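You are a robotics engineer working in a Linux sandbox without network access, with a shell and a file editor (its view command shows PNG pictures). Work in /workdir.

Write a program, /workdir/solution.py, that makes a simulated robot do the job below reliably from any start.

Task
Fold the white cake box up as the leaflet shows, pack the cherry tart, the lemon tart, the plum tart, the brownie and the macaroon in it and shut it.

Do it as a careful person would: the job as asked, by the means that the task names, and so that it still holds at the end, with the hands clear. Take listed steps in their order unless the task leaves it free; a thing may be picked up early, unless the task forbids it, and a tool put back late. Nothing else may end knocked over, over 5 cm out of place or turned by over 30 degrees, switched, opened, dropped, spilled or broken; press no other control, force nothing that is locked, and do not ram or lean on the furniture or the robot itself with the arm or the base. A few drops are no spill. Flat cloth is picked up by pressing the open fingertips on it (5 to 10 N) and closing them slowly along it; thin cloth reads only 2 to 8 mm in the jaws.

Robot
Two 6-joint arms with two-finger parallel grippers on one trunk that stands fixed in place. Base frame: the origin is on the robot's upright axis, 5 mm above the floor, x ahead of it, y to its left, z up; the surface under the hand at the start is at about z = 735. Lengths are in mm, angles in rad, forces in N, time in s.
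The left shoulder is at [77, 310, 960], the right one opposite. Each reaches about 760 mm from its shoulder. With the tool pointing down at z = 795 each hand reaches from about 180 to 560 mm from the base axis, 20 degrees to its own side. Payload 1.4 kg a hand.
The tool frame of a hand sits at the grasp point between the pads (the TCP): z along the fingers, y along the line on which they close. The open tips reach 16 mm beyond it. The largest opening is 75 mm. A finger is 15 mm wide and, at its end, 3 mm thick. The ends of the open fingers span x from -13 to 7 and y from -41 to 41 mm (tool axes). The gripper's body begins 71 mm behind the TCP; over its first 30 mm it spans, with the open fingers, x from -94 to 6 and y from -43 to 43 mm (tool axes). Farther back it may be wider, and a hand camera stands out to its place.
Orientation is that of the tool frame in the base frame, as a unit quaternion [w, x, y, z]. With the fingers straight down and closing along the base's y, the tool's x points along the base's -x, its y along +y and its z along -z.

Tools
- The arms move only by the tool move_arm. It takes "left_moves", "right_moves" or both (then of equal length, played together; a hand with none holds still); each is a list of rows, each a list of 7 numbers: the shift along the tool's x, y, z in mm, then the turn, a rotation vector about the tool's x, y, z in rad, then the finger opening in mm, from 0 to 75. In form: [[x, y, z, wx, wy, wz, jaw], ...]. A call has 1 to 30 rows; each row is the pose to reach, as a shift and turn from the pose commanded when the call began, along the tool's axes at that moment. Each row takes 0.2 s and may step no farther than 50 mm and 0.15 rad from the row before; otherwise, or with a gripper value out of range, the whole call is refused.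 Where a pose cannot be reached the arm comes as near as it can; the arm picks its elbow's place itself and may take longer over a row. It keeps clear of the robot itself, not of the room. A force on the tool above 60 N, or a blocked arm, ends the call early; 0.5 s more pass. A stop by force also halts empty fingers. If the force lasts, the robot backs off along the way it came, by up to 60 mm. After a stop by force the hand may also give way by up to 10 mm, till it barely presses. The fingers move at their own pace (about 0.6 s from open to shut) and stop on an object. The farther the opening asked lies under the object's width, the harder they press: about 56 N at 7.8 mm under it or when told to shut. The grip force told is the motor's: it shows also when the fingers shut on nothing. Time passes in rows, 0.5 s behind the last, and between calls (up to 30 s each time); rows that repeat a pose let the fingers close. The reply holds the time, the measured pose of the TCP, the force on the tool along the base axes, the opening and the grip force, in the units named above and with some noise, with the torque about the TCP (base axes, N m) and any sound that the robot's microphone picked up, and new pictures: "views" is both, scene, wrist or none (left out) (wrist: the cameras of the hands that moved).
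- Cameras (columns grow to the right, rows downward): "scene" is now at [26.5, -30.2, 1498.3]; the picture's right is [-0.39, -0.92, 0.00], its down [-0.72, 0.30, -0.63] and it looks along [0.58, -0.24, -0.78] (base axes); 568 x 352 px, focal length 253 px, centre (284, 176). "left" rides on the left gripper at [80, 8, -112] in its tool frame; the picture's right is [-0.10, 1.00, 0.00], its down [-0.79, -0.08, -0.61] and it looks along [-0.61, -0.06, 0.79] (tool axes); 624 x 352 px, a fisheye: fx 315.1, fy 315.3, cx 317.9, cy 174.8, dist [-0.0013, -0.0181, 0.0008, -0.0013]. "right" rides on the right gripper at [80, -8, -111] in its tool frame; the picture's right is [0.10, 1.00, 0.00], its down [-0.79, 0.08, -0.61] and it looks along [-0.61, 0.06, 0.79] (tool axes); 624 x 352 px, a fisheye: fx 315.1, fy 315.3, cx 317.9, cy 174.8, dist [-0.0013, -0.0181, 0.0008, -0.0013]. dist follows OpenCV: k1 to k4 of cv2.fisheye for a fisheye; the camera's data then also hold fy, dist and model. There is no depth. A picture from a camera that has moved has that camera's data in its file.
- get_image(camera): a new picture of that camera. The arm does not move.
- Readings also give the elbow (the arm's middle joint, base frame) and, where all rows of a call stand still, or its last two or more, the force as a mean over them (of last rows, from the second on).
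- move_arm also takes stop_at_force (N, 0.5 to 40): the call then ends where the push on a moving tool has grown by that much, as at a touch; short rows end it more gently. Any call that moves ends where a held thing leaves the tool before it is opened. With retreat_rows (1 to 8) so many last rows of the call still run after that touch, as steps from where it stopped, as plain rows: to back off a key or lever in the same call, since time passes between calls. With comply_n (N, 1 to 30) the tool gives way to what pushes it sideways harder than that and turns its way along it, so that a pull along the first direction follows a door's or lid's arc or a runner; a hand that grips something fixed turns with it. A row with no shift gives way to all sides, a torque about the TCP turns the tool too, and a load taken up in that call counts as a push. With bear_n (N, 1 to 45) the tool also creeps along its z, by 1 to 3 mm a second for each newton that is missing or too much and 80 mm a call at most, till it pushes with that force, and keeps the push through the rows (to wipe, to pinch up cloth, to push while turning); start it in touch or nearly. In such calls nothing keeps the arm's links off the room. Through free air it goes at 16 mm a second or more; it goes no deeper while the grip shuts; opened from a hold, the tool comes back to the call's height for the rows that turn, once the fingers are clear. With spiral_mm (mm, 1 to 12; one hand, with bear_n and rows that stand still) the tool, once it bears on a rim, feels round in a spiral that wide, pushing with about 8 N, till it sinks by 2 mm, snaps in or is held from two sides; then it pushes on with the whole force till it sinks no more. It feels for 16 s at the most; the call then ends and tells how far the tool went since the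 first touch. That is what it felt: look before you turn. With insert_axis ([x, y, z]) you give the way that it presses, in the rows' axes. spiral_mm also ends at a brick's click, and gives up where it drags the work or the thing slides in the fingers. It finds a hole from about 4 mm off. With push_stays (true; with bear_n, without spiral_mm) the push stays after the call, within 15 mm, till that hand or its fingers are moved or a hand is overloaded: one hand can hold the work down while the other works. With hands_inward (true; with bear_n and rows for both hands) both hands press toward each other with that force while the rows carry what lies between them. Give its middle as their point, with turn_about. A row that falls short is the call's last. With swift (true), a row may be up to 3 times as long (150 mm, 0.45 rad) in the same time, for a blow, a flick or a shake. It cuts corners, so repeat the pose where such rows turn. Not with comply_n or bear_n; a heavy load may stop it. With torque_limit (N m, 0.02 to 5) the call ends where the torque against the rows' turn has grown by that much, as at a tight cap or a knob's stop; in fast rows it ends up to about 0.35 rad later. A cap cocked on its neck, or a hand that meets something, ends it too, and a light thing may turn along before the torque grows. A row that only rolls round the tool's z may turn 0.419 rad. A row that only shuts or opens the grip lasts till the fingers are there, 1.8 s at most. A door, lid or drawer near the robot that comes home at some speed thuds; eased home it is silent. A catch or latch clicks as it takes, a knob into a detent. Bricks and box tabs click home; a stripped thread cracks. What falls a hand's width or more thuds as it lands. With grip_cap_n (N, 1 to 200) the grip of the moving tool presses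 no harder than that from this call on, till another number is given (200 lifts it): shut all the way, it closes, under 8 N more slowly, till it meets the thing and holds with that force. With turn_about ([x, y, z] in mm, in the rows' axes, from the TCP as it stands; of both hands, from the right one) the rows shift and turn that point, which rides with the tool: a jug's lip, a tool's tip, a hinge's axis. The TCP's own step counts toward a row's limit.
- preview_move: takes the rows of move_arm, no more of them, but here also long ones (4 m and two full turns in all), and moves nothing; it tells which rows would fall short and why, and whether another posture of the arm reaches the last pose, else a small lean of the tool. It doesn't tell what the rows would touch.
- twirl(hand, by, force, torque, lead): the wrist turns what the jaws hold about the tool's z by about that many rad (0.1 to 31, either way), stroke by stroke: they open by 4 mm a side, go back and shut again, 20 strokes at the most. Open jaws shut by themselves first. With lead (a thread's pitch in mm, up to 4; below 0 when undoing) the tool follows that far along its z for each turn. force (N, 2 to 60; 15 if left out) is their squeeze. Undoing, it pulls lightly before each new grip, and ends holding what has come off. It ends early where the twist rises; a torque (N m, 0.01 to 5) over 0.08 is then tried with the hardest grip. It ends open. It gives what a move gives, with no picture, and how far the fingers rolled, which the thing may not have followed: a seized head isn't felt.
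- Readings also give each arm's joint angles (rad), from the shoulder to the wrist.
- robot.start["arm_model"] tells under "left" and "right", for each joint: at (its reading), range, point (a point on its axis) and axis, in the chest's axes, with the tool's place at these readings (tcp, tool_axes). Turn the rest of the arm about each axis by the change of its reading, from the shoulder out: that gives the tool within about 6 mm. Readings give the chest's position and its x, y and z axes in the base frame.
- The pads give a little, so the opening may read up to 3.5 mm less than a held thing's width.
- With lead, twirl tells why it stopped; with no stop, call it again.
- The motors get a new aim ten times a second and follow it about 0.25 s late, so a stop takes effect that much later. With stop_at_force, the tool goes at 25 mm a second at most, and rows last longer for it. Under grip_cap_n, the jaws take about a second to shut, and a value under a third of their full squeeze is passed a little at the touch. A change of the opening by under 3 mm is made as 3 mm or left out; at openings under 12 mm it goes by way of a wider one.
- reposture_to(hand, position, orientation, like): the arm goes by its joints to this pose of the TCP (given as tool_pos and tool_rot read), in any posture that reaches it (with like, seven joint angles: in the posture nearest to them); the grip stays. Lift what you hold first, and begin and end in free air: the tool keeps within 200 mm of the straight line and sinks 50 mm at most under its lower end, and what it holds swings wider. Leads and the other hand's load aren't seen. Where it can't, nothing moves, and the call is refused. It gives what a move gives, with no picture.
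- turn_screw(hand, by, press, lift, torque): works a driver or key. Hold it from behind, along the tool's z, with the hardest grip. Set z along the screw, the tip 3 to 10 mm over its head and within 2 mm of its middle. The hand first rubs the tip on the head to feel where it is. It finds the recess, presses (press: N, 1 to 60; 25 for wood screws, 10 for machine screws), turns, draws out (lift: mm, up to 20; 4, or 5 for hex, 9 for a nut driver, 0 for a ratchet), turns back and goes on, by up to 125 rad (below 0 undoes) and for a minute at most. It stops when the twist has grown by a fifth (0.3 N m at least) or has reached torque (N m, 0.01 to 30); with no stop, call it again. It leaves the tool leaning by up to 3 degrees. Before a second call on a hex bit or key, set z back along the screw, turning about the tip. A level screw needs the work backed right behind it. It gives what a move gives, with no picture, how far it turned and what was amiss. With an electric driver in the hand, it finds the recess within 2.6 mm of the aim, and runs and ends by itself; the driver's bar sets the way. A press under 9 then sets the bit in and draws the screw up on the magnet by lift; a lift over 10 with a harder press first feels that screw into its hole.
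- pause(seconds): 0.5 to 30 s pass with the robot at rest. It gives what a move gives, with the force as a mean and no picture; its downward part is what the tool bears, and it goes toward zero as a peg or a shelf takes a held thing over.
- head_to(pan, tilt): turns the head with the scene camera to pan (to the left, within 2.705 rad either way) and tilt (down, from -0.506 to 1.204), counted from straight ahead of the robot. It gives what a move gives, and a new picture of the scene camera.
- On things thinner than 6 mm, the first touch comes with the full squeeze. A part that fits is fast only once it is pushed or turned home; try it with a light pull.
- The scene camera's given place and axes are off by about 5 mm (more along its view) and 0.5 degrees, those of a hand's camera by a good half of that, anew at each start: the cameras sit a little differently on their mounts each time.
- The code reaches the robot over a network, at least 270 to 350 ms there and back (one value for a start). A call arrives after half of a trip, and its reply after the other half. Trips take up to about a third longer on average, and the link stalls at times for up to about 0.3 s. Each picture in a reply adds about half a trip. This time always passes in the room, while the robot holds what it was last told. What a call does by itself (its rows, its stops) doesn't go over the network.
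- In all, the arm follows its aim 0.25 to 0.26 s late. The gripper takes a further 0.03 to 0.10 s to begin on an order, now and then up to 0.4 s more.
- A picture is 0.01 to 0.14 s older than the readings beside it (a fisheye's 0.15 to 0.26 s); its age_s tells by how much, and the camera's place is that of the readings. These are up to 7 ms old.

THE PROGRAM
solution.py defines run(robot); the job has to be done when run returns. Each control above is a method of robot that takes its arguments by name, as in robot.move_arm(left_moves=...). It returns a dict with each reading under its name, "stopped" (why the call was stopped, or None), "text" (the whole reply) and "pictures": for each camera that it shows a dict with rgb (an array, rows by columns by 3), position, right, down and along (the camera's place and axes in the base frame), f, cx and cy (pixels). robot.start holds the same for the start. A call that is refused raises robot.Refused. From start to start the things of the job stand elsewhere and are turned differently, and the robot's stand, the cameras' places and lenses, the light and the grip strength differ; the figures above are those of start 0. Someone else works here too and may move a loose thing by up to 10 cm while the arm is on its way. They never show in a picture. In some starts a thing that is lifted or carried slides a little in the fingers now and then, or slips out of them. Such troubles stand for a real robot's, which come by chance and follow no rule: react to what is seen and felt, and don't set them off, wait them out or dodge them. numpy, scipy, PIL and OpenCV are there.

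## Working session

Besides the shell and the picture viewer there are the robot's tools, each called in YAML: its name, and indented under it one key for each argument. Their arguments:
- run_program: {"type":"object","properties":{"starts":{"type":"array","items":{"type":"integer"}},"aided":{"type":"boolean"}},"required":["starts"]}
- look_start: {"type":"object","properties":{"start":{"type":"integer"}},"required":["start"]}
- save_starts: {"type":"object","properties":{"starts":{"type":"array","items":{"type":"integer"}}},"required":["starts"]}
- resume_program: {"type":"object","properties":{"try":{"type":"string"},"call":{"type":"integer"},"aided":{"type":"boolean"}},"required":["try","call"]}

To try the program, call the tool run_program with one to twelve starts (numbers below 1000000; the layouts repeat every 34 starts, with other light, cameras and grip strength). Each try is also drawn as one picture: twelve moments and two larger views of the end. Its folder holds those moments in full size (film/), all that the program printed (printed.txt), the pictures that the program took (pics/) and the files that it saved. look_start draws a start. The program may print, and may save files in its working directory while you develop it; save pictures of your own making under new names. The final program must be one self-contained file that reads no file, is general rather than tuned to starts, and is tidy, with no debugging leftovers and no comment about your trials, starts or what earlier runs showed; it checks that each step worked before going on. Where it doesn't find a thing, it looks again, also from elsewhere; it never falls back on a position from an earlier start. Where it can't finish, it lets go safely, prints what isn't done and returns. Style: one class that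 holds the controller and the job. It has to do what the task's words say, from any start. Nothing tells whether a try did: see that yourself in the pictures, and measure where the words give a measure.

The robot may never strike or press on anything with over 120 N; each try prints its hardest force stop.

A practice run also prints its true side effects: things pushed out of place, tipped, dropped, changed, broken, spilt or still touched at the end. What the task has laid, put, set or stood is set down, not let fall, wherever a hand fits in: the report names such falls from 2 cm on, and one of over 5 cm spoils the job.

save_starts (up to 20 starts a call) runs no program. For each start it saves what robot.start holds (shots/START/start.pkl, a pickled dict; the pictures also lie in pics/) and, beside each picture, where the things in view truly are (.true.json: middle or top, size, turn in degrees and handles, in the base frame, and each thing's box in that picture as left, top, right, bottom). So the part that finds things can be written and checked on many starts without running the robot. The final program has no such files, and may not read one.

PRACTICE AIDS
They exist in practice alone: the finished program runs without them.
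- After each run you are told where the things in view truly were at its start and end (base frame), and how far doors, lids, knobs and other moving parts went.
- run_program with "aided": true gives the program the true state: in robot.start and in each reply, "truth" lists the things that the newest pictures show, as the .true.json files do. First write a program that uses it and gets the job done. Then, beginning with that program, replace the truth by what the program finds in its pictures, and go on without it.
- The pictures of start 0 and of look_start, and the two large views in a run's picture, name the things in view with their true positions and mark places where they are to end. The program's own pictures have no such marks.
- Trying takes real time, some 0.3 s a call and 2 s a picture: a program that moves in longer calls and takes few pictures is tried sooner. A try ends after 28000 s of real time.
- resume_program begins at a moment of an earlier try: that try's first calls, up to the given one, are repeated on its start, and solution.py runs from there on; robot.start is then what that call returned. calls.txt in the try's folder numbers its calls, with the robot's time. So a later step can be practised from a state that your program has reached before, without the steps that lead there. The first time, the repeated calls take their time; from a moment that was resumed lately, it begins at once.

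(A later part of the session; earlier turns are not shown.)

```bash
cd /workdir/dev; cat p1_arm.py
```

```text
class CakeBoxPacker:
    def __init__(self, robot):
        self.robot = robot
        self.reading = dict(robot.start)
        self.chest = np.array([0, 0, robot.start['chest position'][2]])
        self.mount = {hand: np.zeros(3) for hand in HANDS}
        self.x = np.zeros(35 + len(NAMES))
        offsets = [.015, .025, .025, .035, .035, .05]
        self.P = np.diag(np.r_[[300, 300, 12, .001, .001, 2], offsets, SLACK_SD, offsets, SLACK_SD,
                               [5, 5, 7, .009, .009, .009], [.01] * (len(NAMES) - 1)] ** 2)
        self.x[[*PLACE, 2]] = *WORKPLACE, 740.
        self.aim, self.goal = {}, {}
        for hand in HANDS:
            self.aim[hand], self.goal[hand] = self.joints(hand), Way(self.tool(hand), 75.)
        self.rims = self.rim_points()
        self.skin = self.skin_points()
        self.hulls = [ConvexHull(part).equations for part in [FINGER] + BODY]
        self.scenery = {}
        self.table = self.free = np.full(GRID.shape[:2], 100, np.float32)
        self.calibrated, self.adrift = set(), set()
        self.board = np.zeros(GRID.shape[:2], bool)
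        self.white, self.loose, self.packed = {}, {}, {}
        self.clicks = self.failures = 0
        self.slippery = self.stubborn = False

    # ------------------------------------------------------------------ kinematics

    def forward(self, hand, q):
        """The tool's pose at these joint angles, the Jacobian, and a point on each joint's axis."""
        R, t = np.eye(3), self.chest
        points, axes = np.empty((6, 3)), np.empty((6, 3))
        for i in range(6):
            points[i], axes[i] = R @ AXIS_POINTS[i] + t, R @ AXES[i]
            R = R @ rotation(AXES[i] * q[i])
            t = points[i] - R @ AXIS_POINTS[i]
        mirror = MIRROR[hand]
        tool = mirror @ pose(R, t) @ TOOL @ mirror
        points, axes = apply(mirror, points), apply(mirror, axes) * mirror[1, 1]
        return tool, np.vstack([np.cross(axes, tool[:3, 3] - points).T, axes.T]), points

    def solve(self, hand, target, leeway=0.):
        """The joint readings that truly put the tool at the target; None if there are none."""
        M = MIRROR[hand] @ nudged(target, -self.x[SLACK[hand]]) @ MIRROR[hand] @ inverse(TOOL)
        wrist = apply(M, AXIS_POINTS[5]) - self.chest - AXIS_POINTS[0]
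        swing = np.arctan2(wrist[1], wrist[0])
        R = rotation(-swing * UP) @ M[:3, :3]
        pitch, bend, roll = np.arctan2(R[0, 1], R[2, 1]), np.arccos(np.clip(R[1, 1], -1, 1)), np.arctan2(R[1, 0], -R[1, 2])
        pitch = (pitch + np.pi / 2) % (2 * np.pi) - np.pi / 2
        out, up = np.hypot(*wrist[:2]) - 20 - 74 * np.sin(pitch), wrist[2] - 74 * np.cos(pitch)
        upper, fore, kink = 264., np.hypot(60, 245), np.arctan2(60, 245)
        cosine = (out ** 2 + up ** 2 - upper ** 2 - fore ** 2) / (2 * upper * fore)
        if abs(cosine) > 1:
            return None
        elbow = np.arccos(cosine)
        shoulder = np.arctan2(out, up) - np.arctan2(fore * np.sin(elbow), upper + fore * cosine)
        q = np.array([swing, shoulder, elbow + kink, pitch - shoulder - elbow - kink, bend, roll]) - self.x[OFFSETS[hand]]
        return q if np.all((q > SPAN[0] - leeway) & (q < SPAN[1] + leeway)) else None

    def joints(self, hand):
        return np.delete(self.reading[hand + '_joint angles'], 2)

    def read_tool(self, hand):
        return pose(self.forward(hand, self.joints(hand))[0][:3, :3], self.reading[hand + '_tool_pos'])

    def tool(self, hand, x=None):
        """Where the tool truly is, as far as the filter knows."""
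        x = self.x if x is None else x
        q = self.joints(hand)
        bent = gap(self.forward(hand, q)[0], self.forward(hand, q + x[OFFSETS[hand]])[0])
        return nudged(nudged(self.read_tool(hand), bent), x[SLACK[hand]])

    # ------------------------------------------------------------------ motion

    def call(self, name, **arguments):
        before = {hand: self.read_tool(hand) for hand in HANDS}
        reply = getattr(self.robot, name)(**arguments)
        self.reading.update(reply)
        self.clicks += sum(line.count('click') for line in reply['text'].splitlines() if line.startswith('heard'))
        for hand in HANDS:
            moved = gap(before[hand], self.read_tool(hand))
            keep = np.exp(-np.linalg.norm(moved[:3]) / 200 - np.linalg.norm(moved[3:]))
            part = SLACK[hand]
            self.x[part] *= keep
            self.P[part] *= keep
            self.P[:, part] *= keep
            self.P[part, part] += np.diag((1 - keep ** 2) * SLACK_SD ** 2)
        return reply

    def rows(self, hand, ways, speed):
        """Waypoints cut into steps of one row each."""
        rows, here = [], self.goal[hand]
        for way in ways:
            way = way._replace(jaw=here.jaw if way.jaw is None else way.jaw)
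            twist, stride = gap(here.pose, way.pose), .2 * (way.speed or speed)
            count = int(np.ceil(max(np.linalg.norm(twist[:3]) / min(stride, 40), np.abs(way.push - here.push)[:3].max() / 8,
                                    np.linalg.norm(twist[3:]) / min(.12, stride / 120), 1)))
            rows += [Way(nudged(here.pose, twist * share), way.jaw, here.push + (way.push - here.push) * share)
                     for share in np.arange(1, count + 1) / count]
            here = way
        return rows

    def give(self, hand, q, push):
        """How far the soft joints give under a push."""
        return push @ self.forward(hand, q)[1] / STIFFNESS if push.any() else np.zeros(6)

    def sprung(self, hand, q, push):
        """The command under which the joints rest at q and exert the push, or as much of it as they may."""
        give = self.give(hand, q, push)
        return q + give * MOST_GIVE / max(MOST_GIVE, *np.abs(give))

    def aims(self, hand, rows):
        """The joint angles to command for the rows, each joint led by its friction."""
        aims, at, lead = [], self.joints(hand), 0.
        for row in rows:
            q = self.solve(hand, row.pose, leeway=.1)
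            if q is None:
                raise Trouble(f'the {hand} arm cannot reach a pose')
            want = np.clip((q - at) / .003, -1, 1)
            lead = np.where(np.abs(want) > .1, want, .6 * lead)
            at = np.clip(at, q + (lead - 1) * JOINT_LAG, q + (lead + 1) * JOINT_LAG)
            aims.append(self.sprung(hand, q, row.push) + lead * JOINT_LAG)
        return np.clip(aims, SPAN[0] + .004, SPAN[1] - .004)

    def note_halt(self, hands):
        """After a stop the robot commands the hands to where they are."""
        for hand in hands:
            self.aim[hand], self.goal[hand] = self.joints(hand), Way(self.tool(hand), self.goal[hand].jaw)
            self.adrift.add(hand)

    def move(self, speed=200., hold=0, views=None, grip=None, slips=4, **ways):
        """Takes one or both hands through their waypoints, and holds the last for some rows.

        The robot stops when the card slides out of a grip; the move is then taken up again, so many times at most.
        """
        rows = {hand: self.rows(hand, way, speed) for hand, way in ways.items()}
        count = max(map(len, rows.values())) + hold
        rows = {hand: own + own[-1:] * (count - len(own)) for hand, own in rows.items()}
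        aims = {hand: np.vstack([self.aim[hand], self.aims(hand, own)]) for hand, own in rows.items()}
        poses = {hand: [self.forward(hand, q)[0] for q in own] for hand, own in aims.items()}
        places = [0.]
        for k in range(count):
            size = np.max([np.linalg.norm(gap(own[k], own[k + 1]).reshape(2, 3), axis=1) / [48, .144] for own in poses.values()])
            places += list(np.linspace(k, k + 1, int(size) + 2)[1:])
        for first in range(1, len(places), 30):
            part = places[first:first + 30]
            arguments = {'views': views} if views and part[-1] == count else {}
            if grip:
                arguments['grip_cap_n'] = grip
            sent = {hand: np.transpose([np.interp(part, range(count + 1), own) for own in aims[hand].T]) for hand in rows}
            for hand in rows:
                back = inverse(self.forward(hand, self.aim[hand])[0])
                moves = [back @ self.forward(hand, q)[0] for q in sent[hand]]
                arguments[hand + '_moves'] = [[*map(float, M[:3, 3]), *map(float, rotvec(M[:3, :3])),
                                               float(rows[hand][int(np.ceil(place)) - 1].jaw)] for M, place in zip(moves, part)]
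            reply = self.call('move_arm', **arguments)
            for hand in rows:
                self.aim[hand], self.goal[hand] = sent[hand][-1], rows[hand][int(np.ceil(part[-1])) - 1]
            if reply['stopped'] or 'out of reach' in reply['text']:
                rest = {hand: [way] for hand, way in self.goal.items() if way.push.any()}
                self.note_halt(HANDS if reply['stopped'] else rows)
                slip = re.search(r'row (\d+).*left the tool', reply['stopped'] or '')
                if not (slip and slips):
                    raise Trouble(f"a move ended early ({reply['stopped'] or 'out of reach'})")
                done = min(int(part[int(slip[1]) - 1]), count - 1)
                return self.move(speed, 0, views, grip, slips - 1, **rest | {hand: own[done:] for hand, own in rows.items()})
        return reply

    # ------------------------------------------------------------------ keeping clear

    @staticmethod
    def skin_points():
        """Points all over the flat blank, for each panel."""
        skin = {}
        for name, (_, _, _, outline) in PANELS.items():
            low, high = np.min(outline, 0) + .5, np.max(outline, 0) - .5
            grid = np.stack(np.meshgrid(*(np.linspace(a, b, int((b - a) / 11) + 2) for a, b in zip(low, high))), -1)
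            grid = grid.reshape(-1, 2)[inside(outline, grid.reshape(-1, 2))]
            skin[name] = np.c_[grid, np.full(len(grid), CARD / 2)]
        return skin

    def box_points(self, x=None):
        box = self.box(x)
        return np.vstack([apply(box @ M, self.skin[name]) for name, M in self.panel_poses(x).items()])

    def arm_points(self, hand, way=None):
        """Points all over a hand and points along its arm's links: as they are now, or at a waypoint."""
        q = self.joints(hand) if way is None else self.solve(hand, way.pose, leeway=.1)
        tool, _, joints = self.forward(hand, q + self.x[OFFSETS[hand]])
        finger = FILLED[0] + [0, (way or self.goal[hand]).jaw / 2, 0]
        return (apply(tool, np.vstack([finger, finger * [1, -1, 1], *FILLED[1:]])),
                np.linspace(joints[1:4], joints[2:5], 6).reshape(-1, 3))

    def off_trunk(self, hand, way):
        """How far from the trunk the hand is commanded at a waypoint."""
        q = self.solve(hand, way.pose, leeway=.1)
        if q is None:
            return -1000.
        x, y, z = (apply(self.forward(hand, self.sprung(hand, q, way.push))[0], np.vstack(self.hand_parts(way.jaw))) - self.chest).T
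        return np.max([x - 178, np.minimum(z + 50, x - 110), np.abs(y) - 470], 0).min()

    def clearance(self, hand, way, points, other=None):
        """How far a hand and its arm stay from the points, the trunk and the other arm (at a waypoint, if given)."""
        to_trunk = self.off_trunk(hand, way)
        if to_trunk < -100:
            return to_trunk
        other_parts, other_links = self.arm_points(OTHER[hand], other)
        local = apply(inverse(way.pose), np.vstack([points, other_parts]))
        local = local[np.abs(local - [0, 0, -87]).max(1) < 170]
        finger = np.c_[local[:, 0], np.abs(local[:, 1]) - way.jaw / 2, local[:, 2]]
        room = [(own @ hull[:, :3].T + hull[:, 3]).max(1).min(initial=60)
                for own, hull in zip([finger] + [local] * len(BODY), self.hulls)]
        parts, links = self.arm_points(hand, way)
        high = points[points[:, 2] > links[:, 2].min() - 110]
        room += [cdist(links, high).min(initial=110) - 50, cdist(links, other_links).min() - 100,
                 cdist(links, other_parts).min() - 55, cdist(parts, other_links).min() - 55]
        return min(to_trunk, *room)

    def ease(self, hand, way):
        """How far a waypoint lies inside the arm's reach, roughly in mm."""
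        q = self.solve(hand, way.pose)
        if q is None:
            return -1000.
        both = np.array([q, self.sprung(hand, q, way.push)])
        to_stretch = 516 * (1 - np.cos((both[:, 2].min() - .24) / 2))
        to_stops = np.minimum(both - SPAN[0], SPAN[1] - both) - [.03, .03, .03, .03, .08, .03]
        return min(1.5 * (to_stretch - 2), 300 * to_stops.min(), 23 + 130 * (MOST_GIVE - np.abs(self.give(hand, q, way.push)).max()))

    def room(self, hand, ways, points, other=None):
        """The least ease and clearance along waypoints, and table under the fingertips where they press down.

        The other hand is taken to be parked, or at the waypoint given.
        """
        least = 1000.
        for way in ways:
            least = min(least, self.ease(hand, way))
            if way.push[2] < -10:
                tips = apply(way.pose, TIP + np.outer([-.5, .5], [0, way.jaw, 0]))
                least = min(least, sample(self.table, cells(tips)[None]).min())
            if least < 0:
                return least
        for way in ways:
            least = min(least, self.clearance(hand, way, points, other or PARKED[OTHER[hand]]))
            if least < 0:
                break
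        return least

    def roomiest(self, options, room):
        """The first option with ample room (a later one after failures), else the one with the most: its room and itself."""
        best, ample = (-1000., None), 0
        for option in options:
            own = room(option)
            if own > min(best[0], AMPLE):
                best = (own, option)
            ample += own > AMPLE
            if ample > self.failures:
                break
        return best

    def obstacles(self, box=True):
        points = np.vstack([np.zeros((0, 3)), *self.scenery.values(), *([self.box_points(), self.contents()] if box else [])])
        return points[points[:, 2] > self.x[2] + 6]

    def lifted(self, hand, M, height):
        """The pose raised, and drawn in towards the shoulder as far as its reach needs."""
        inward = unit((SHOULDER[hand] - M[:3, 3]) * [1, 1, 0])
        for shift in (0, 1, -1, 2, -2, 3, 4, 6):
            raised = pose(p=height * (UP + shift * inward / 8)) @ M
            if not height or self.ease(hand, Way(raised)) > 0:
                return raised
        return None

    def route(self, hand, target, jaw):
        """Waypoints up, across and down to the target that keep as clear of everything as can be."""
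        here, points, routes = self.goal[hand], self.obstacles(), []
        for level in self.x[2] + np.array([45, 90, 140, 200, 260, 320]):
            ends = [self.lifted(hand, M, max(0., level - M[2, 3])) for M in (here.pose, target)]
            a, b = (None if M is None else self.solve(hand, M, leeway=.1) for M in ends)
            if a is None or b is None:
                continue
            across = [Way(nudged(self.forward(hand, q + self.x[OFFSETS[hand]])[0], self.x[SLACK[hand]]), jaw)
                      for q in np.linspace(a, b, int(np.abs(b - a).max() / .08) + 2)]
            lowest = min(apply(way.pose, np.vstack(self.hand_parts(jaw)))[:, 2].min() for way in across) - self.x[2]
            room = min(lowest, *(self.clearance(hand, way, points) for way in across))
            routes.append((room, [Way(ends[0], here.jaw), *across[1:], Way(target, jaw, speed=120)]))
            if room > 18:
                break
        room, ways = max(routes, key=lambda route: route[0], default=(-1, None))
        if room < 0:
            raise Trouble(f'there is no clear way for the {hand} hand')
        return ways

    def travel(self, hand, target, jaw, **options):
        """Takes a hand to a pose in free air. After a stop, which shifts the arm's command, that is set anew there."""
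        ways = self.route(hand, target, jaw)
        if hand in self.adrift:
            self.move(**{hand: ways})
            tool, ways = self.forward(hand, self.aim[hand])[0], ways[-1:]
            self.call('reposture_to', hand=hand, position=tool[:3, 3].tolist(), like=np.insert(self.aim[hand], 2, 0).tolist(),
                      orientation=np.roll(Rotation.from_matrix(tool[:3, :3]).as_quat(), 1).tolist())
            self.adrift.remove(hand)
        return self.move(**{hand: ways}, **options)

    def park(self, *hands):
        for hand in hands:
            if hand in self.adrift or np.abs(gap(self.goal[hand].pose, PARKED[hand].pose)).max() > .01:
                self.travel(hand, PARKED[hand].pose, 75., grip=200)

    @staticmethod
    def downward(hand, point, roll=0., lean=0.):
        """Axes of a hand over a point: its camera turned by roll from the shoulder's side, its fingers leaning away."""
        out = unit((point - SHOULDER[hand]) * [1, 1, 0])
        across = np.cross(UP, out)
        return about(across, -lean) @ about(UP, roll) @ np.array([-out, across, -UP]).T

    def vantage(self, hand, point, distance, rolls=(0, 40, -40, 80, -80)):
        """A clear pose from which the hand's camera sees the point, just above the fingertips."""
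        points = self.obstacles()
        for lean in (0, 15, -15, 30, 45, 58):
            for roll in rolls:
                R = self.downward(hand, point, roll, lean)
                M = pose(R, point - R @ ([80, 0, -112] + distance * unit([-.52, 0, 1])))
                if self.room(hand, [Way(M, 75.)], points) > 12:
                    return M
        raise Trouble(f'the {hand} camera cannot be brought to look at a place')
```

```bash
cd /workdir/dev; sed -n 243,298p p4_fold.py; cat p5_plan.py
```

```text
    def tip_ways(self, name, wall, stance, most):
        """A hand takes the box by a wall, tips it about a flap's crease, sets it down and leaves."""
        def at(angle, jaw=0., height=18.):
            return self.fingertip(self.swung(name, -angle) @ self.crease(wall), stance, (1, height), 0, jaw, (0, min(angle, 4)))

        return ([at(0, 44, 70), at(0, 44), *[at(0)] * 8], [at(angle) for angle in np.linspace(0, most, 7)],
                [*[at(0, 44)] * 4, at(0, 44, 70)])

    def tip_stances(self, name):
        """A hold on a flap's crease for one hand; for the other one a wall, a stance and the angle by which to tip the box."""
        points, chosen = self.obstacles(box=False), {}
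        _, (u, v), (side, _), _ = PANELS[name]
        hand, spot, headings = ('left', (u, max(v, 50)), 90 - side * np.array([30, 60, 0])) if side else ('right', (0, v + 1), (-90, -60, -120))
        holds = [Hold(OTHER[hand], *(spot - polar(5.5, heading)), heading, pitch, 0) for pitch in (38, 25, 12) for heading in headings]

        def room(option):
            take, swing, _ = self.tip_ways(name, *option)
            card = apply(self.swung(name, -option[2]), self.box_points())
            far = card[np.linalg.norm(card - swing[-1].pose[:3, 3], axis=1) > 110]
            least = min(self.room(hand, [take[0], *swing[::3]], points), self.room(hand, swing[-1:], far))
            if least > 0:
                high = np.vstack([points, card[card[:, 2] > self.x[2] + 25]])
                own, chosen[option] = self.roomiest(holds, lambda hold: self.hold_room(hold, high, swing[-1]))
                least = min(least, own)
            return least + 12 * (least > 8)

        least, option = self.roomiest([(wall, stance, most) for most in (45, 38, 32) for wall in HANDLES[name]
                                       for stance in self.stances([hand], (40 * PANELS[wall][2][0], 0), (0, 15, 28, -20))], room)
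        return least, (chosen.get(option), option)

    def tip_box(self, name, choice):
        """While one hand holds a flap's crease on the table, the other tips the box, so that the table bends the flap."""
        hold, option = choice
        hand = OTHER[hold.hand]
        self.calibrate(hand)
        self.call_up(hold.hand)
        self.hold_down(hold, 15)
        self.hover(hand, lambda: self.tip_ways(name, *option)[0][0])
        take, swing, leave = self.tip_ways(name, *option)
        self.move(**{hand: take + swing}, speed=60, grip=30, views='scene'); rep(self,hold.hand,name,name,'inner','front','lid','back',option[0])
        self.move(**{hand: swing[::-1] + leave}, speed=60)
        self.park(hand)
        self.lift_off(hold.hand)
        self.loosen(**{name: (SET * (option[2] - FLEX), 8)})
        above = self.vantage(hold.hand, self.crease(name)[:3, 3], 200)
        self.see(self.travel(hold.hand, above, 75., hold=2, views='both'), name, highest=50)

    # ------------------------------------------------------------------ the ears

    def ear_ways(self, name, stance):
        """The back of the inner finger hooks the ear round, the jaws pinch it to its side wall and let it go."""
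        side = PANELS[name][0]
        frame, sense = self.crease(side), -np.prod(np.sign(PANELS[name][1]))
        flare = LENGTH[side] * np.cos(np.radians(np.clip(self.angle(side), 75, 90)))


    # ------------------------------------------------------------------ moving the box to where the arms reach

    @staticmethod
    def laid(places, points):
        """Points of the box frame, seen from above, for each place (x, y, yaw) of the box."""
        spots = (places[:, 0] + 1j * places[:, 1])[:, None] + np.exp(1j * places[:, 2:]) * (points[:, 0] + 1j * points[:, 1])
        return np.dstack([spots.real, spots.imag])

    def footing(self, places):
        """For places of the box: how far it keeps from other things, and how far its floor and all of it are on the table."""
        points = apply(inverse(self.box()), self.box_points())[:, :2]
        hull = points[ConvexHull(points).vertices]
        outline = cells(self.laid(places, finer([*hull, hull[0]], 6)))
        floor = cells(self.laid(places, np.array(PANELS['floor'][3])))
        return sample(self.free, outline).min(1), sample(self.table, floor).min(1), sample(self.table, outline).min(1)

    def juts_out(self):
        """Whether the box has slid too far over the table's edge."""
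        return self.footing(self.x[None, PLACE])[1][0] < -45

    def slide_path(self, target):
        """Places along the shortest clear way for the box to the target; None if there is none."""
        middle = apply(inverse(self.box()), self.box_points()).mean(0, keepdims=True)
        ends = np.array([self.x[PLACE], target])
        ends[:, :2] = self.laid(ends, middle)[:, 0]
        turn, paths = wrapped(target[2] - self.x[5]), []
        for by in [turn] + [turn - 2 * np.pi * np.sign(turn)] * int(abs(turn) > 2):
            ends[1, 2] = ends[0, 2] + by
            for dx, dy, share in product(range(-120, 121, 30), range(-120, 121, 30), (.5, .1, .9)):
                via = np.array([*ends[:, :2].mean(0) + [dx, dy], ends[0, 2] + by * share])
                paths.append(finer([ends[0], via, ends[1]], 6 + int(4 * abs(turn))))
        paths = np.array(sorted(paths, key=lambda path: np.linalg.norm(np.diff(path, axis=0) * [1, 1, 150], axis=1).sum()))
        places = paths.reshape(-1, 3)
        places[:, :2] = self.laid(places, -middle)[:, 0]
        free, floor, _ = (part.reshape(len(paths), -1) for part in self.footing(places))
        clear = (free.min(1) > min(free[0, 0] - 1, 12)) & (floor.min(1) > min(floor[0, 0] - 1, -60))
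        return places.reshape(paths.shape)[clear.argmax()] if clear.any() else None

    def pinching(self, grip, place, height=18, jaw=0):
        """The jaws round a wall of the box, if that lay at the place."""
        name, stance, tilt = grip
        x = self.x.copy()
        x[PLACE] = place
        return self.fingertip(self.box(x) @ inverse(self.box()) @ self.crease(name), stance,
                              polar(height, 90 - tilt) + [-3.4 if name == 'front' else 1, 0], tilt, jaw)

    def slide_grip(self, path):
        """The wall, stance and tilt by which the box gets farthest along a path, and that part of the path."""
        points, best = self.obstacles(box=False), (1, None)
        own = self.box_points()
        at_first = np.vstack([points, own[own[:, 2] > self.x[2] + 75], self.contents()])
        walls = [name for name in ('sideR', 'sideL', 'front') if self.angle(name) > 70]
        tilts = (0,) if 'front' in walls else (0, 20)
        for tilt, stance, name in product(tilts, self.stances(('right', 'left'), (0, 35, -35), (0, 15, 28)), walls):
            at = partial(self.pinching, (name, stance, tilt))
            if self.room(stance.hand, [at(path[0], z, 44) for z in (18, 70)], at_first) > 3:
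                count = 0
                while count < len(path) and self.room(stance.hand, [at(path[count], z) for z in (18, 70)], points) > 3:
                    count += 1
                best = max(best, (count, (name, stance, tilt)), key=lambda item: item[0])
                if count == len(path):
                    break
        return best[1], path[:best[0]]

    def slide(self, target):
        """Takes the box by a standing wall and slides it to a place, with new grips as they are needed."""
        for _ in range(6):
            if np.linalg.norm(target[:2] - self.x[:2]) < 8 and abs(wrapped(target[2] - self.x[5])) < .05:
                return
            path = self.slide_path(target)
            grip, path = (None, None) if path is None else self.slide_grip(path)
            if grip is None:
                break
            hand, at = grip[1].hand, partial(self.pinching, grip)
            self.call_up(hand)
            self.hover(hand, lambda: at(self.x[PLACE], 70, 44))
            if np.linalg.norm(path[0, :2] - self.x[:2]) > 10:
                continue
            here, there = self.x[PLACE], path[-1]
            self.move(**{hand: [at(here, 70, 44), at(here, 18, 44), at(here)]}, speed=80, hold=9, grip=25)
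            if self.reading[hand + '_gripper_width'] > 14:
                raise Trouble('the jaws did not close on the wall')
            self.move(**{hand: [at(place) for place in path[1:]]}, speed=70, hold=2)
            self.x[PLACE] = there
            self.see(self.move(**{hand: [at(there, 18, 44)] * 3 + [at(there, 70, 44)]}, speed=80, hold=2, grip=200, views='both'))
        raise Trouble('the box cannot be slid to where the arms reach it')

    def draw(self, spots, shift, points):
        """Presses the tip of a shut hand on one of the spots that spots() gives, draws it along and takes pictures."""
        def ways(option):
            index, hand, lean = option
            spot = spots()[index] + .1 * lean * UP
            R, force = self.downward(hand, spot, lean=lean), -12 * UP

            def at(offset, push=0 * UP):
                return Way(pose(R, spot + offset - R @ TIP), 0., np.r_[push, np.cross(R @ TIP, push)])

            return [at(60 * UP), at(5 * UP), at(-UP)._replace(speed=30), at(0, force), at(0, force + 4 * unit(shift)),
                    at(shift, force + 4 * unit(shift)), at(shift, force), at(shift + 3 * UP), at(shift + 70 * UP)]

        room, option = self.roomiest(product(range(len(spots())), ('right', 'left'), (20, 35, 45, 3)),
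                                     lambda each: self.room(each[1], ways(each), points))
        if room < 0:
            raise Trouble('a fingertip has no room to draw a thing nearer')
        hand = option[1]
        self.call_up(hand)
        self.hover(hand, lambda: ways(option)[0])
        return self.move(**{hand: ways(option)}, speed=60, hold=2, views='both')

    def draw_board(self):
        """Draws the board a little nearer if a pastry on it lies at the very end of both arms' reach."""
        far = any(min(np.linalg.norm((place[:3] - SHOULDER[hand])[:2]) for hand in HANDS) > FAR for place in self.loose.values())
        if far and sample(depth(self.board), cells(self.box_points() - NUDGE)[None]).max() < -8:
            spots = np.insert(GRID[depth(self.board) > 18][::2], 2, self.x[2] + BOARD, 1)
            spots = spots[np.argsort(np.abs(spots[:, 1] - spots[:, 1].mean()) + spots[:, 0] / 2)[:60]]
            pastries = [self.pastry_points(*item) for item in self.loose.items()]
            self.draw(lambda: spots, NUDGE, np.vstack([self.scenery['standing'], *pastries]))
            self.park(*HANDS)
            self.take_stock(self.views(self.call('get_image', camera='scene')['pictures'])[0])

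    def draw_box(self, shift):
        """Draws the box along under a fingertip. If that slides on the card, it pushes the card by its edge instead."""
        def on_card():
            return apply(self.box(), [[u, v, CARD] for v in (60, 140, -20) for u in (0, -60, 60)])

        def behind_edge():
            points = self.box_points()[:, :2]
            line = points.mean(0) - np.outer(range(0, 300, 2), unit(shift[:2]))
            return np.insert(line[cdist(line, points).min(1) > 12][:1], 2, self.x[2], 1)

        start = self.x[PLACE]
        for spots, idle in ((on_card, 0), (behind_edge, 8)):
            if (self.x[PLACE] - start) @ shift < shift @ shift / 3:
                reply = self.draw(spots, shift + idle * unit(shift), self.obstacles())
                self.x[PLACE] += shift
                self.loosen(20, 8)
                self.see(reply)

    def drag(self, step):
        """Draws the box to a place near by where the step has room, if there is one."""
        shifts = np.array([shift for shift in product(range(-180, 121, 15), range(-240, 241, 15), [0]) if any(shift)])
        shifts = shifts[np.argsort(np.linalg.norm(shifts, axis=1) + np.linalg.norm(self.x[PLACE] + shifts - WORKPLACE, axis=1) / 2)]
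        places = self.x[PLACE] + shifts
        free, floor, _ = self.footing(np.vstack([places + 10 * unit(shifts), self.x[PLACE]]))
        best, shift = 0, None
        for i in np.flatnonzero((free > min(free[-1] - 1, 12))[:-1] & (floor[:-1] > 15)):
            merit = self.prospects(places[i], [step])
            if merit > best + .03:
                best, shift = merit, shifts[i] + 10 * unit(shifts[i])
            if best > 1.3:
                break
        if shift is not None:
            self.draw_box(shift)

    def prospects(self, place, steps):
        """For how many of the steps in a row there is room to spare with the box at a place; the fraction tells how much."""
        saved, rooms, count = self.x, [], 0
        self.x = saved.copy()
        self.x[PLACE] = place
        for step in steps:
            rooms.append(step.plan()[0])
            if rooms[-1] < ENOUGH + 5:
                break
            count += 1
        self.x = saved
        return count + min(AMPLE, *rooms[:count or 1]) / AMPLE / 2

    def best_place(self, steps, margin=8):
        """A free place for the box at which the most steps can be done; None if the first can be done nowhere.

        The floor keeps a margin to the table's edge, or juts out a little if it has to.
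        """
        shifts = np.array(list(product(range(-75, 136, 15), range(-225, 126, 25), np.radians(range(-40, 41, 8)))))
        places = WORKPLACE + shifts
        free, floor, whole = self.footing(places)
        cost = ((shifts / [30, 60, .22]) ** 2).sum(1) + np.clip(20 - whole, 0, 60) / 12
        places = places[[i for i in np.argsort(cost) if free[i] > 18 and floor[i] > margin]]
        best, few = (0, None), [*places[:24], *places[24:300:8], *places[300::25]]
        for count, place in enumerate([*few, *places[24:]]):
            if best[0] > len(steps) or best[0] > 1 and count >= len(few):
                break
            merit = self.prospects(place, steps)
            if merit > best[0] and self.slide_path(place) is not None:
                best = (merit, place)
        return best[1] if best[0] > 1 or margin < 0 else self.best_place(steps, -30)

    def make_room(self, steps):
        """Moves the box if the first of the steps lacks room. Returns how the hands stand for that step."""
        room, choice = steps[0].plan()
        if room < ENOUGH or self.juts_out():
            if self.slide_grip([self.x[PLACE]] * 2)[0] is None or self.failures == 2:
                self.drag(steps[0])
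            elif (place := self.best_place(steps)) is not None:
                self.slide(place)
            room, choice = steps[0].plan()
        if room < 0:
            raise Trouble('the arms do not reach')
        return choice

    def room_for(self, plan, *arguments):
        """Makes room for a part of a step."""
        return self.make_room([Step('', [], partial(plan, *arguments), None)])
```

```bash
cd /workdir/dev; ./nt.sh 167_108 126 140 | cut -c1-260; ./nt.sh 167_124 100 110 | cut -c1-260; cat tp.py; cat nt.sh
```

```text
126 see 0.86 sideL=83 fearL=78 
129 CREASE THE TOP OF THE FRONT WALL r+1/0/12 room 26 cpu 0
129 ((left 3 -122 -120 25 0) (sideR r+1/0/28 32)) room 20 cpu 2
133 see 0.69 
134 !! right hand out of reach, approached as far as the arm can: row 24 (row 24: the arm would meet the other arm; short by 4.0 mm and 0.017 rad) tip_box
134 FAIL a move ended early (out of reach) ['fold_flap:1255', 'coax:1238', 'tip_box:1332', 'move:488']
135 !! stopped in row 7 (left hand): the force on the tool passed its limit at 316 park
102 CREASE THE TOP OF THE FRONT WALL r+1/0/0 room 47 cpu 0
102 ((left 3 -122 -120 38 0) (sideR r+1/0/28 45)) room 20 cpu 0
106 !! right hand out of reach, approached as far as the arm can: row 26 (row 26: the arm would meet the other arm; short by 9.0 mm and 0.07 rad) tip_box
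106 FAIL a move ended early (out of reach) ['fold_flap:1255', 'coax:1238', 'tip_box:1332', 'move:488']
107 !! stopped in row 4 (left hand): the force on the tool passed its limit at 60 park
108 !! left hand out of reach, approached as far as the arm can: row 1 (row 1: the arm would meet the other arm; short by 19.0 mm and 0.0 rad) park
import sys; from logs import *
for run in runs(sys.argv[1]):
    out=[]
    for _,r,e in load(run):
        if not e or 'tag' not in e: continue
        T={t['name'][15:]:t.get('now') for t in r.get('truth',[])}
        tip=e['tag'].endswith('tip_box') and e['args'].get('views')=='scene' and 'right_moves' in e['args']
        if tip or 'see' in e and e['see'][2][:1]==('top',) and 'level' not in e['tag']:
            out.append(('T' if tip else '')+'/'.join('-' if T.get(k) is None else f'{T[k]:.0f}' for k in ['front wall']*tip+['wall top','inner wall']))
    print(run[9:],' '.join(out))
#!/bin/bash
# compact notes: nt.sh RUN_START [from] [to]
r=${1%_*}; n=${1#*_}
sed -E 's/ ?ERR top [0-9\/]+ ERR inner [0-9\/]+//; s/ ?ERR box\[[^]]*\] -?[0-9.]+ t0//; s/  +/ /g; s/\[ /[/g' /workdir/runs/${r}_start$n/notes.txt | grep -vE '^ ?[0-9]+ see 0\.(7[2-9]|[89][0-9]) *$' | awk -v a=${2:-0} -v b=${3:-9999} '$1>=a && $1<=b' | cut -c1-${W:-170}
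```

```bash
cd /workdir/dev; python3 tp.py '159*'; python3 tp.py '167*'; python3 tp.py '164*';python3 tp.py '131*'; diff <(sed -n '/def prise/,/def fold_ear/p' old/p4_164.py | head -90) <(sed -n '/def prise/,/def fold_ear/p' p4_fold.py | head -90) | cut -c1-200 | head -70
```

```text
112 15/-1 22/-1 29/0 36/1 64/1
113 12/-1 19/-1 25/-0 31/0 39/1 68/1
114 14/-1 20/-1 26/-0 36/1 67/1
115 15/-1 22/-1 28/0 33/1 36/1 39/0 66/1
116 15/-1 20/-1 26/-0 34/1 69/1
117 14/-1 20/-1 27/0 32/0 43/1 70/1
118 0/-0 14/-1 20/-1 25/-0 28/-0 34/1 62/1
119 14/-1 21/-0 26/-0 31/0 43/1 69/1
120 14/-1 21/-1 26/-0 30/0 32/0 40/1 66/1
121 1/-0 1/-0 3/13 4/24 4/33 4/44 7/73
122 1/-1 2/-1 12/2 18/3 24/4 40/6 67/6
123 14/-1 20/-1 26/-0 31/0 36/1 68/1
105 T2/19/13 4/1 T-1/4/1 T-2/2/1 -/- 4/- 12/-1 18/-1 20/-1 25/-0 32/0 39/1 67/1
108 T2/14/8 -/- 6/- 10/9 12/11 14/14 21/19 52/21
121 T4/31/10 9/1 16/-1 22/-1 27/-0 37/0 73/1
122 T3/14/9 -/- 7/- 10/10 12/14 16/24 46/32
124 T5/24/10 -/- 9/- 18/-1 24/-0 30/0 38/0 68/1
125 T4/30/11 8/1 22/-0 30/0 35/0 69/1
126 T5/25/6 -/- 7/- 20/-1 27/-0 32/1 41/1 69/1
127 T2/16/9 -/- 6/- 9/10 10/16 12/25 12/31 17/59
128 T4/31/11 8/1 15/-1 21/-1 25/-0 30/0 40/1 72/1
129 T3/20/7 -/1 7/- 20/-1 27/-0 34/1 71/1
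130 T2/15/9 -/- 6/- 9/11 11/18 13/30 17/58
26 T4/33/8 10/1 20/-0 27/0 26/-1 35/1 68/1
105 
108 0/-0 0/-0 9/-1 15/-1 20/-1 23/-0 26/-0 33/1 44/1 67/1
122 0/-0 0/-0 2/10 4/19 5/32 5/74
50 6/-1 13/-1 19/-1 23/-1 30/0 40/1 66/1
10 16/-1 21/-1 27/-0 30/0 38/1 67/1
11 14/-1 21/-1 27/0 32/1 35/1 67/1
12 15/-1 22/-1 28/0 36/1 67/1
13 15/-1 22/-1 30/-0 34/1 68/1
15 13/-1 20/-1 25/-0 34/1 46/1 70/1
19 15/-1 22/-1 27/-1 33/1 38/1 68/1
3 14/-1 22/-0 30/0 31/-0 41/1 68/1
33 14/-1 18/-1 23/-1 27/-0 32/0 37/1 64/1
34 14/-1 22/-0 29/0 35/0 40/0 70/1
36 14/-1 21/-1 26/-0 31/0 36/0 69/1
41 14/-1 21/-1 27/-0 39/1 69/1
8 2/-1 14/-1 19/-1 25/-1 33/1 42/0 68/1
45a46,70
>     def stroke_flap(self, name, stance, misses):
>         """Prises a flap up or bends it on, lets it go and sees where it rests. Once the card has slid, strokes hold it back."""
>         before = self.angle(name)
>         if name != 'front' and before < FLAT + 9 * (misses > 0):
>             reached, at = self.prise(name, stance, misses)
>         else:
>             reached, at = self.bend(name, stance, FOLDS[name.rstrip('RL')][0])
>         drift = gap(self.tool(stance.hand), self.goal[stance.hand].pose)[:3] @ self.crease(name)[:3, 1]
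>         self.slippery |= drift > 20 and not misses
>         reply = self.unbend(stance.hand, at, 90 if name == 'front' else 65)
>         ears = [NAMES[index] for index in self.carried(name)[1:]] if abs(stance.along) > 90 else []
>         self.loosen(**{name: (max(before, SET * (min(reached, 150) - FLEX)), 8)})
>         self.see(reply, name, *ears, highest=self.angle(name) + 16)
> 
>     def coax(self, name):
>         """Lifts a flap on whose edge the fingers slip: by tipping the box if a wall stands to take it by, else by an ear."""
>         self.stubborn |= name != 'top'
>         if self.angle(HANDLES[name][0]) > 70:
>             return self.tip_box(name, self.room_for(self.tip_stances, name))
>         for misses in (1, 1, 2):
>             if self.angle(name) < FLAT:
>                 stance = self.room_for(self.flap_stance, name, (108, -104) if name == 'sideR' else (-108, 104))
>                 self.call_up(stance.hand)
>                 self.stroke_flap(name, stance._replace(along=stance.along + 5 * stance.flip * (stance.pitch > 0)), misses)
> 
47,51c72,75
<         """Strokes a flap till it is seen to rest steeply enough. Once the card has slid on the table, the strokes hold it back."""
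<         target, wanted, enough = FOLDS[name.rstrip('RL')]
<         self.calibrate(stance.hand)
<         self.park(OTHER[stance.hand])
<         misses = 0
---
>         """Strokes a flap till it is seen to rest steeply enough. The stance is chosen anew when the box has slid."""
>         _, wanted, enough = FOLDS[name.rstrip('RL')]
>         misses, coaxings, place = 0, 2 * (name in HANDLES and self.failures != 2), self.x[PLACE]
>         self.call_up(stance.hand)
56,57c80,82
<             if name != 'front' and before < FLAT + 9 * (misses > 0):
<                 reached, at = self.prise(name, stance, misses)
---
>             if coaxings and before < 5 and (name == 'top' or misses > 1 or self.stubborn):
>                 self.coax(name)
>                 stance, coaxings = None, coaxings - 1
59,64c84,87
<                 reached, at = self.bend(name, stance, target)
<             drift = gap(self.tool(stance.hand), self.goal[stance.hand].pose)[:3] @ self.crease(name)[:3, 1]
<             self.slippery |= drift > 20 and not misses
<             reply = self.unbend(stance.hand, at, 90 if name == 'front' else 65)
<             self.loosen(**{name: (max(before, SET * (min(reached, 150) - FLEX)), 8)})
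<             self.see(reply, name, highest=self.angle(name) + 16)
---
>                 if not stance or np.linalg.norm((self.x[PLACE] - place) * [1, 1, 150]) > 25:
>                     stance, place = self.room_for(self.flap_stance, name), self.x[PLACE]
>                     self.call_up(stance.hand)
>                 self.stroke_flap(name, stance, misses)
66,67d88
<             if self.juts_out():
<                 break
70,90d90
< 
<     # ------------------------------------------------------------------ holding the card down
< 
<     def holding(self, hold, height=0., press=0.):
<         """Both open fingertips on the card, or at a height above it."""
<         frame = self.box() @ pose(about(UP, hold.heading), [hold.u, hold.v, CARD])
<         return self.fingertip(frame, Stance(hold.hand, -1, 0, hold.pitch), (0, height), 0, 75, (0, -press))
< 
<     def hold_down(self, hold):
<         at = partial(self.holding, hold)
```

```bash
cd /workdir/runs; for n in 105 108 121 122 124 125 126 127 128 129 130 26; do echo -n "$n: "; grep -E '\(\(left [0-9 -]+-1[12]' 167_start$n/notes.txt | sed -E 's/cpu.*//' | tr '\n' ' '; echo; done; cd ../dev; grep -n "call_up" -A6 p3_survey.py p2_see.py | head -30; cat dbg.py | head -150
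```

```text
105: 121 FOLD THE LEFT BACK EAR IN ((left 45 -115 -120 25 75) r+1/0/20) room 25  153  ((left 3 -122 -120 25 0) (sideR r-1/0/0 38)) room 21  163  ((left 3 -122 -120 25 0) (sideR r-1/0/0 38)) room 21  
108:  93 FOLD THE RIGHT BACK EAR IN ((left 0 -115 -90 38 75) r+1/0/20) room 23  129  ((left 3 -122 -120 25 0) (sideR r+1/0/28 32)) room 20  246 FOLD THE BACK WALL UP ((left -30 25 -120 38 75) (wingR r-1/9/-24)) room 19  
121:  68 FOLD THE RIGHT BACK EAR IN ((left -45 -115 -60 38 75) r-1/0/20) room 26   79 FOLD THE LEFT BACK EAR IN ((left 45 -115 -90 38 75) r+1/0/30) room 27  107  ((left 3 -122 -120 38 0) (sideR r+1/0/28 45)) room 20  
122:  96 FOLD THE RIGHT BACK EAR IN ((left -45 -60 -120 38 75) r+1/0/20) room 23  108 FOLD THE LEFT BACK EAR IN ((left 0 -115 -90 25 75) r-1/0/20) room 28  136  ((left 3 -122 -120 25 0) (sideR r+1/0/28 32)) room 21  
124:  75 FOLD THE LEFT BACK EAR IN ((left 45 -115 -120 38 75) r+1/0/20) room 23  102  ((left 3 -122 -120 38 0) (sideR r+1/0/28 45)) room 20  218 FOLD THE BACK WALL UP ((left -30 25 -120 38 75) (wingR r-1/9/-33)) room 21  
125:  59 FOLD THE RIGHT BACK EAR IN ((left 0 -115 -90 25 75) r+1/0/20) room 22  107  ((left 3 -122 -120 38 0) (sideR r-1/0/0 45)) room 20  
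126:  57 FOLD THE RIGHT BACK EAR IN ((left 0 -115 -90 38 75) r+1/0/20) room 38   68 FOLD THE LEFT BACK EAR IN ((left 0 -115 -90 38 75) r-1/0/20) room 38   98  ((left 3 -122 -120 38 0) (sideR r+1/0/28 38)) room 22  205 FOLD THE BACK WALL UP ((left -30 40 -120 38 75) (wingR r-1/9/-24)) room 27  
127:  68 FOLD THE RIGHT BACK EAR IN ((left 0 -115 -60 38 75) r+1/0/20) room 28  112  ((left 3 -122 -120 25 0) (sideR r+1/0/28 32)) room 20  
128:  59 FOLD THE RIGHT BACK EAR IN ((left 0 -115 -90 38 75) r+1/0/10) room 6   71 FOLD THE LEFT BACK EAR IN ((left 0 -115 -90 38 75) r-1/0/20) room 43   98  ((left -3 -122 -60 38 0) (sideL r-1/0/28 45)) room 20  
129:  86  ((left -0 -121 -90 38 0) (sideR r+1/0/28 32)) room 8  206 FOLD THE BACK WALL UP ((left -30 40 -120 38 75) (wingR r-1/9/-24)) room 21  
130:  67 FOLD THE RIGHT BACK EAR IN ((left 0 -115 -90 25 75) r+1/0/20) room 24   80 FOLD THE LEFT BACK EAR IN ((left 0 -115 -60 38 75) r-1/0/20) room 21  105  ((left 3 -122 -120 25 0) (sideR r+1/0/28 32)) room 20  
26:  58 FOLD THE RIGHT BACK EAR IN ((left 0 -115 -60 38 75) r+1/0/20) room 30   68 FOLD THE LEFT BACK EAR IN ((left 0 -115 -60 38 75) r-1/0/20) room 33   96  ((left 3 -122 -120 38 0) (sideR r-1/0/0 45)) room 20  
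p3_survey.py:21:    def call_up(self, hand):
p3_survey.py-22-        """Gets a hand ready to work alone."""
p3_survey.py-23-        self.calibrate(hand)
p3_survey.py-24-        self.park(OTHER[hand])
p3_survey.py-25-
p3_survey.py-26-    # ------------------------------------------------------------------ the table and what is on it
p3_survey.py-27-
import pickle, time, sys, copy, traceback
np.set_printoptions(precision=1,suppress=True,linewidth=220)
TN={'right front ear':'fearR','left front ear':'fearL','right back ear':'bearR','left back ear':'bearL','right side':'sideR','left side':'sideL','front wall':'front','wall top':'top','inner wall':'inner','back wall':'back','lid':'lid','lid flap':'flap','right lid wing':'wingR','left lid wing':'wingL'}
def FAKE(s): return type(s.robot).__name__=='Fake'
def short(c):
    if isinstance(c,Stance): return f'{c.hand[0]}{c.flip:+d}/{c.along:.0f}/{c.pitch}'
    if callable(c): return c.__name__[:5]
    if isinstance(c,(tuple,list)): return '('+' '.join(map(short,c))+')'
    return f'{c:.0f}' if isinstance(c,float) else str(c)
class Dev(CakeBoxPacker):
    def __init__(s,robot):
        s.log=[]; s.truth={}; s.tt={}; s.ncall=0; s.lines=[]; s.left=None
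        super().__init__(robot)
        if 'STATE' in globals():
            import base64,zlib; st=pickle.loads(zlib.decompress(base64.b64decode(STATE))); s.__dict__.update(st); s.goal={h:Way(*g) for h,g in s.goal.items()}; s.reading.update(robot.start if not FAKE(s) else {})
        s.rims=s.rim_points(s.clicks>1); s.note(robot.start); s.log.append(('start',robot.start,None))
    def say(s,*a):
        s.lines.append(f'{s.ncall:3d} '+' '.join(map(str,a)))
    def state(s):
        d={k:copy.deepcopy(v) if k not in('table','free','scenery','board') else v for k,v in s.__dict__.items() if k not in('robot','log','rims','skin','hulls','goal','reading','lines') and not callable(v)}
        d['goal']={h:tuple(g) for h,g in s.goal.items()}; d['reading']={k:v for k,v in s.reading.items() if k not in('pictures','truth','text')}; return d
    def note(s,r):
        for t in r.get('truth',[]):
            n=t['name'].replace('white cake box ',''); n=TN.get(n,n); s.truth[n]=t; s.tt[n]=s.ncall
    def call(s,name,**a):
        pre=s.state(); r=super().call(name,**a); s.ncall+=1; s.note(r)
        stack=[f.name for f in traceback.extract_stack()[:-1] if f.name not in('move','call','travel','<lambda>')]
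        s.log.append((name,r,dict(pre=pre,n=s.ncall,args=a,tag='/'.join(stack[-3:]))))
        for l in r['text'].split('\n'):
            if ('reach' in l or 'heard' in l) and not r['stopped']: s.say('!!',l[:150],stack[-1])
        if r['stopped']: s.say('!!',r['stopped'][:75],stack[-1])
        return r
    def errors(s):
        b=s.truth.get('white cake box'); out=''
        if s.tt.get('white cake box')==s.ncall:
            e=s.x[:3]+[0,0,1.5]-b['centre']; y=np.degrees(wrapped(s.x[5]-np.radians(b['yaw'])))
            if abs(e).max()>4.5 or abs(y)>1.5 or b['tilt']: out+=f" ERR box{e} {y:.1f} t{b['tilt']}"
        for n in NAMES[1:]:
            if s.tt.get(n)==s.ncall and abs(s.truth[n]['now']-s.angle(n))>(5 if n not in('top','inner') else 8): out+=f" ERR {n} {s.angle(n):.0f}/{s.truth[n]['now']:.0f}"
        return out
    def see(s,reply,*changed,**kw):
        if FAKE(s):
            if s.angle('inner')>70: s.clicks=2
            if changed in(('back','lid'),('lid',)): s.loosen(back=(88,1),lid=(93,1))
            if changed==('lid','flap') and s.angle('lid')>70: s.loosen(flap=(90,1))
            return np.ones((2,len(NAMES)))*30
        s.log[-1][2]['see']=(s.x.copy(),s.P.copy(),changed,dict(s.mount)); was=s.x[PLACE]
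        t=super().see(reply,*changed,**kw); d=s.x[PLACE]-was; d[2]=np.degrees(d[2]); e=s.errors(); q=t[0].sum()/t[1].sum()
        if changed or e or q<.72 or abs(d).max()>5: s.say('  see',f'{q:.2f}',*(f'{n}={s.angle(n):.0f}' for n in changed),f'moved {d}' if abs(d).max()>3 else '',e)
        return t
    def bend(s,name,st,*a):
        r=super().bend(name,st,*a); s.say(f"  bend {name} plan {r[0]:.0f} jaw {s.goal[st.hand].jaw:.0f} w {s.reading[st.hand+'_gripper_width']:.0f} g {s.reading[st.hand+'_grasp_force']}"); return r
    def prise(s,name,st,*a):
        r=super().prise(name,st,*a); s.say(f"  bend {name} plan {r[0]:.0f} lift {s.reading[st.hand+'_gripper_width']:.0f} {s.reading[st.hand+'_grasp_force']}"); return r
    def unbend(s,h,*a):
        d=gap(s.tool(h),s.goal[h].pose)[:3]@a[0].args[0][:3,1]; abs(d)>12 and s.say(f'  drift {d:.0f}'); return super().unbend(h,*a)
    def level_on(s,h,make,axis):
        n=len(s.log); t=super().level_on(h,make,axis); s.say(f'  level {t:.1f} P{-make(0).push[2]:.0f}'+'*'*int(s.slippery),','.join(f"{10*axis@r[h+'_moment']:.0f}" for _,r,_ in s.log[n:])); return t
    def find_fingertips(s,h,p):
        ok=super().find_fingertips(h,p); s.say('  tips',h,ok,s.mount[h]); return ok
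    def make_room(s,steps):
        s.left=len(steps) if steps[0].what else s.left; t=time.process_time(); c=super().make_room(steps); s.say(steps[0].what.upper(),short(c),f'room {steps[0].plan()[0]:.0f} cpu {time.process_time()-t:.0f}'); return c
    def slide(s,target):
        s.say('SLIDE',s.x[PLACE]*[1,1,57.3],'->',target*[1,1,57.3]); super().slide(target)
    def drag(s,step):
        a=s.x[PLACE]; super().drag(step); s.say('DRAG',a*[1,1,57.3],'->',s.x[PLACE]*[1,1,57.3])
    def draw_board(s):
        if s.left: return
        a=GRID[s.board].mean(0); n=s.ncall; super().draw_board(); s.ncall>n and s.say('BOARD',a,'->',GRID[s.board].mean(0))
    def close_on(s,h,kind,way):
        n=s.ncall; super().close_on(h,kind,way); s.say('  grip',s.ncall-n,f'{s.goal[h].jaw:.1f}',s.reading[h+'_gripper_width'],s.reading[h+'_grasp_force'])
    def slide_grip(s,path):
        g,p=super().slide_grip(path); len(path)>2 and s.say('  grip',short(g),len(p),'of',len(path)); return g,p
    def failed(s,step,t):
        s.say('FAIL',str(t)[:110],[f'{f.name}:{f.lineno}' for f in traceback.extract_tb(t.__traceback__)][1:]); s.let_go()
    def note_pastry(s,kind,place):
        super().note_pastry(kind,place); t=s.truth.get(kind)
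        if t and s.tt[kind]==s.ncall and not FAKE(s) and s.ncall>8:
            e=place-[*t['centre'][:2],t['foot_top_z'][0],t['yaw']]; e[3]=(e[3]+45)%90-45 if kind=='brownie' else 0
            if abs(e[:3]).max()>18 or traceback.extract_stack()[-2].name=='find_near': s.say('  ',kind,'in' if kind in s.packed else 'at',place[:2].round(),'err',e.round(),'tilt',t['tilt'])
    def find_near(s,hand,reply,kind,place):
        if FAKE(s): return s.note_pastry(kind,place)
        super().find_near(hand,reply,kind,place)
    def find_pastries(s,view):
        if not(FAKE(s) and s.ncall>4): super().find_pastries(view)
    def survey(s):
        if 'STATE' not in globals(): super().survey()
    def steps(s): return super().steps()[-(s.left or 99):]
    def overlay(s,name,pic,x=None,k=2):
        x=s.x if x is None else x; mask=s.hidden(name,pic)
        im=cv2.resize(pic['rgb'],None,fx=k,fy=k,interpolation=cv2.INTER_CUBIC)
        cs,_=cv2.findContours(cv2.resize(mask.astype(np.uint8),None,fx=k,fy=k),cv2.RETR_LIST,cv2.CHAIN_APPROX_NONE); cv2.drawContours(im,cs,-1,(0,0,255),1)
        idx,P,uv,n,w=s.view_of_rims(name,pic,mask,x)
        if len(idx):
            way,st=s.edges_near(s.whiteness(pic),mask,uv,n,3)
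            for p,g in zip(uv,(st>.2)&(abs(way)<1.5)): cv2.circle(im,tuple(int(v) for v in (p+.5)*k),1,(0,255,0) if g else (255,0,0),-1)
        return im
    def save(s):
        open('notes.txt','w').write('\n'.join(s.lines)+'\n')
        if not FAKE(s): s.log.append(('end',{},dict(pre=s.state(),n=s.ncall+1))); pickle.dump(s.log,open('log.pkl','wb'))
def run(robot):
    s=getattr(robot,'Dev',Dev)(robot) if type(robot).__name__=='Fake' else Dev(robot)
    try: exp(s)
    except Exception as e: s.say('EXC',repr(e),[f'{f.name}:{f.lineno}' for f in traceback.extract_tb(e.__traceback__)][2:])
    s.say('END t',round(s.reading['t']),'cpu',round(time.process_time())); s.save(); return s
WATCH=('front','top','inner','fearR','fearL','sideR','sideL')
def rep(s,h,cr,*names):
    if FAKE(s) or not s.truth: return
    F=inverse(s.crease(cr)); T=F@s.tool(h); r=s.reading; w=r[h+'_gripper_width']; j=w/2+1.2
    s.say(sorted(apply(T,TIP+[[0,j,0],[0,-j,0]])[:,1:].round().astype(int).tolist()),round(np.degrees(np.arctan2(T[1,2],-T[2,2]))),'F',(F[:3,:3]@r[h+'_ft_force']).round(),'w',w,'g',r[h+'_grasp_force'],[round(s.truth[k]['now']) if s.tt.get(k)==s.ncall else '-' for k in names],s.truth['white cake box']['centre'],s.truth['white cake box']['tilt'],tab(s) if 'inner' in names else '')
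def tab(s):
    a=np.radians(np.cumsum([s.truth[k]['now'] for k in WATCH[:3]])); L=np.array([41.2,6.8,41.7]); return f'tab {-86.5-L@np.cos(a):.1f}/{1.5+L@np.sin(a):.1f}'
```

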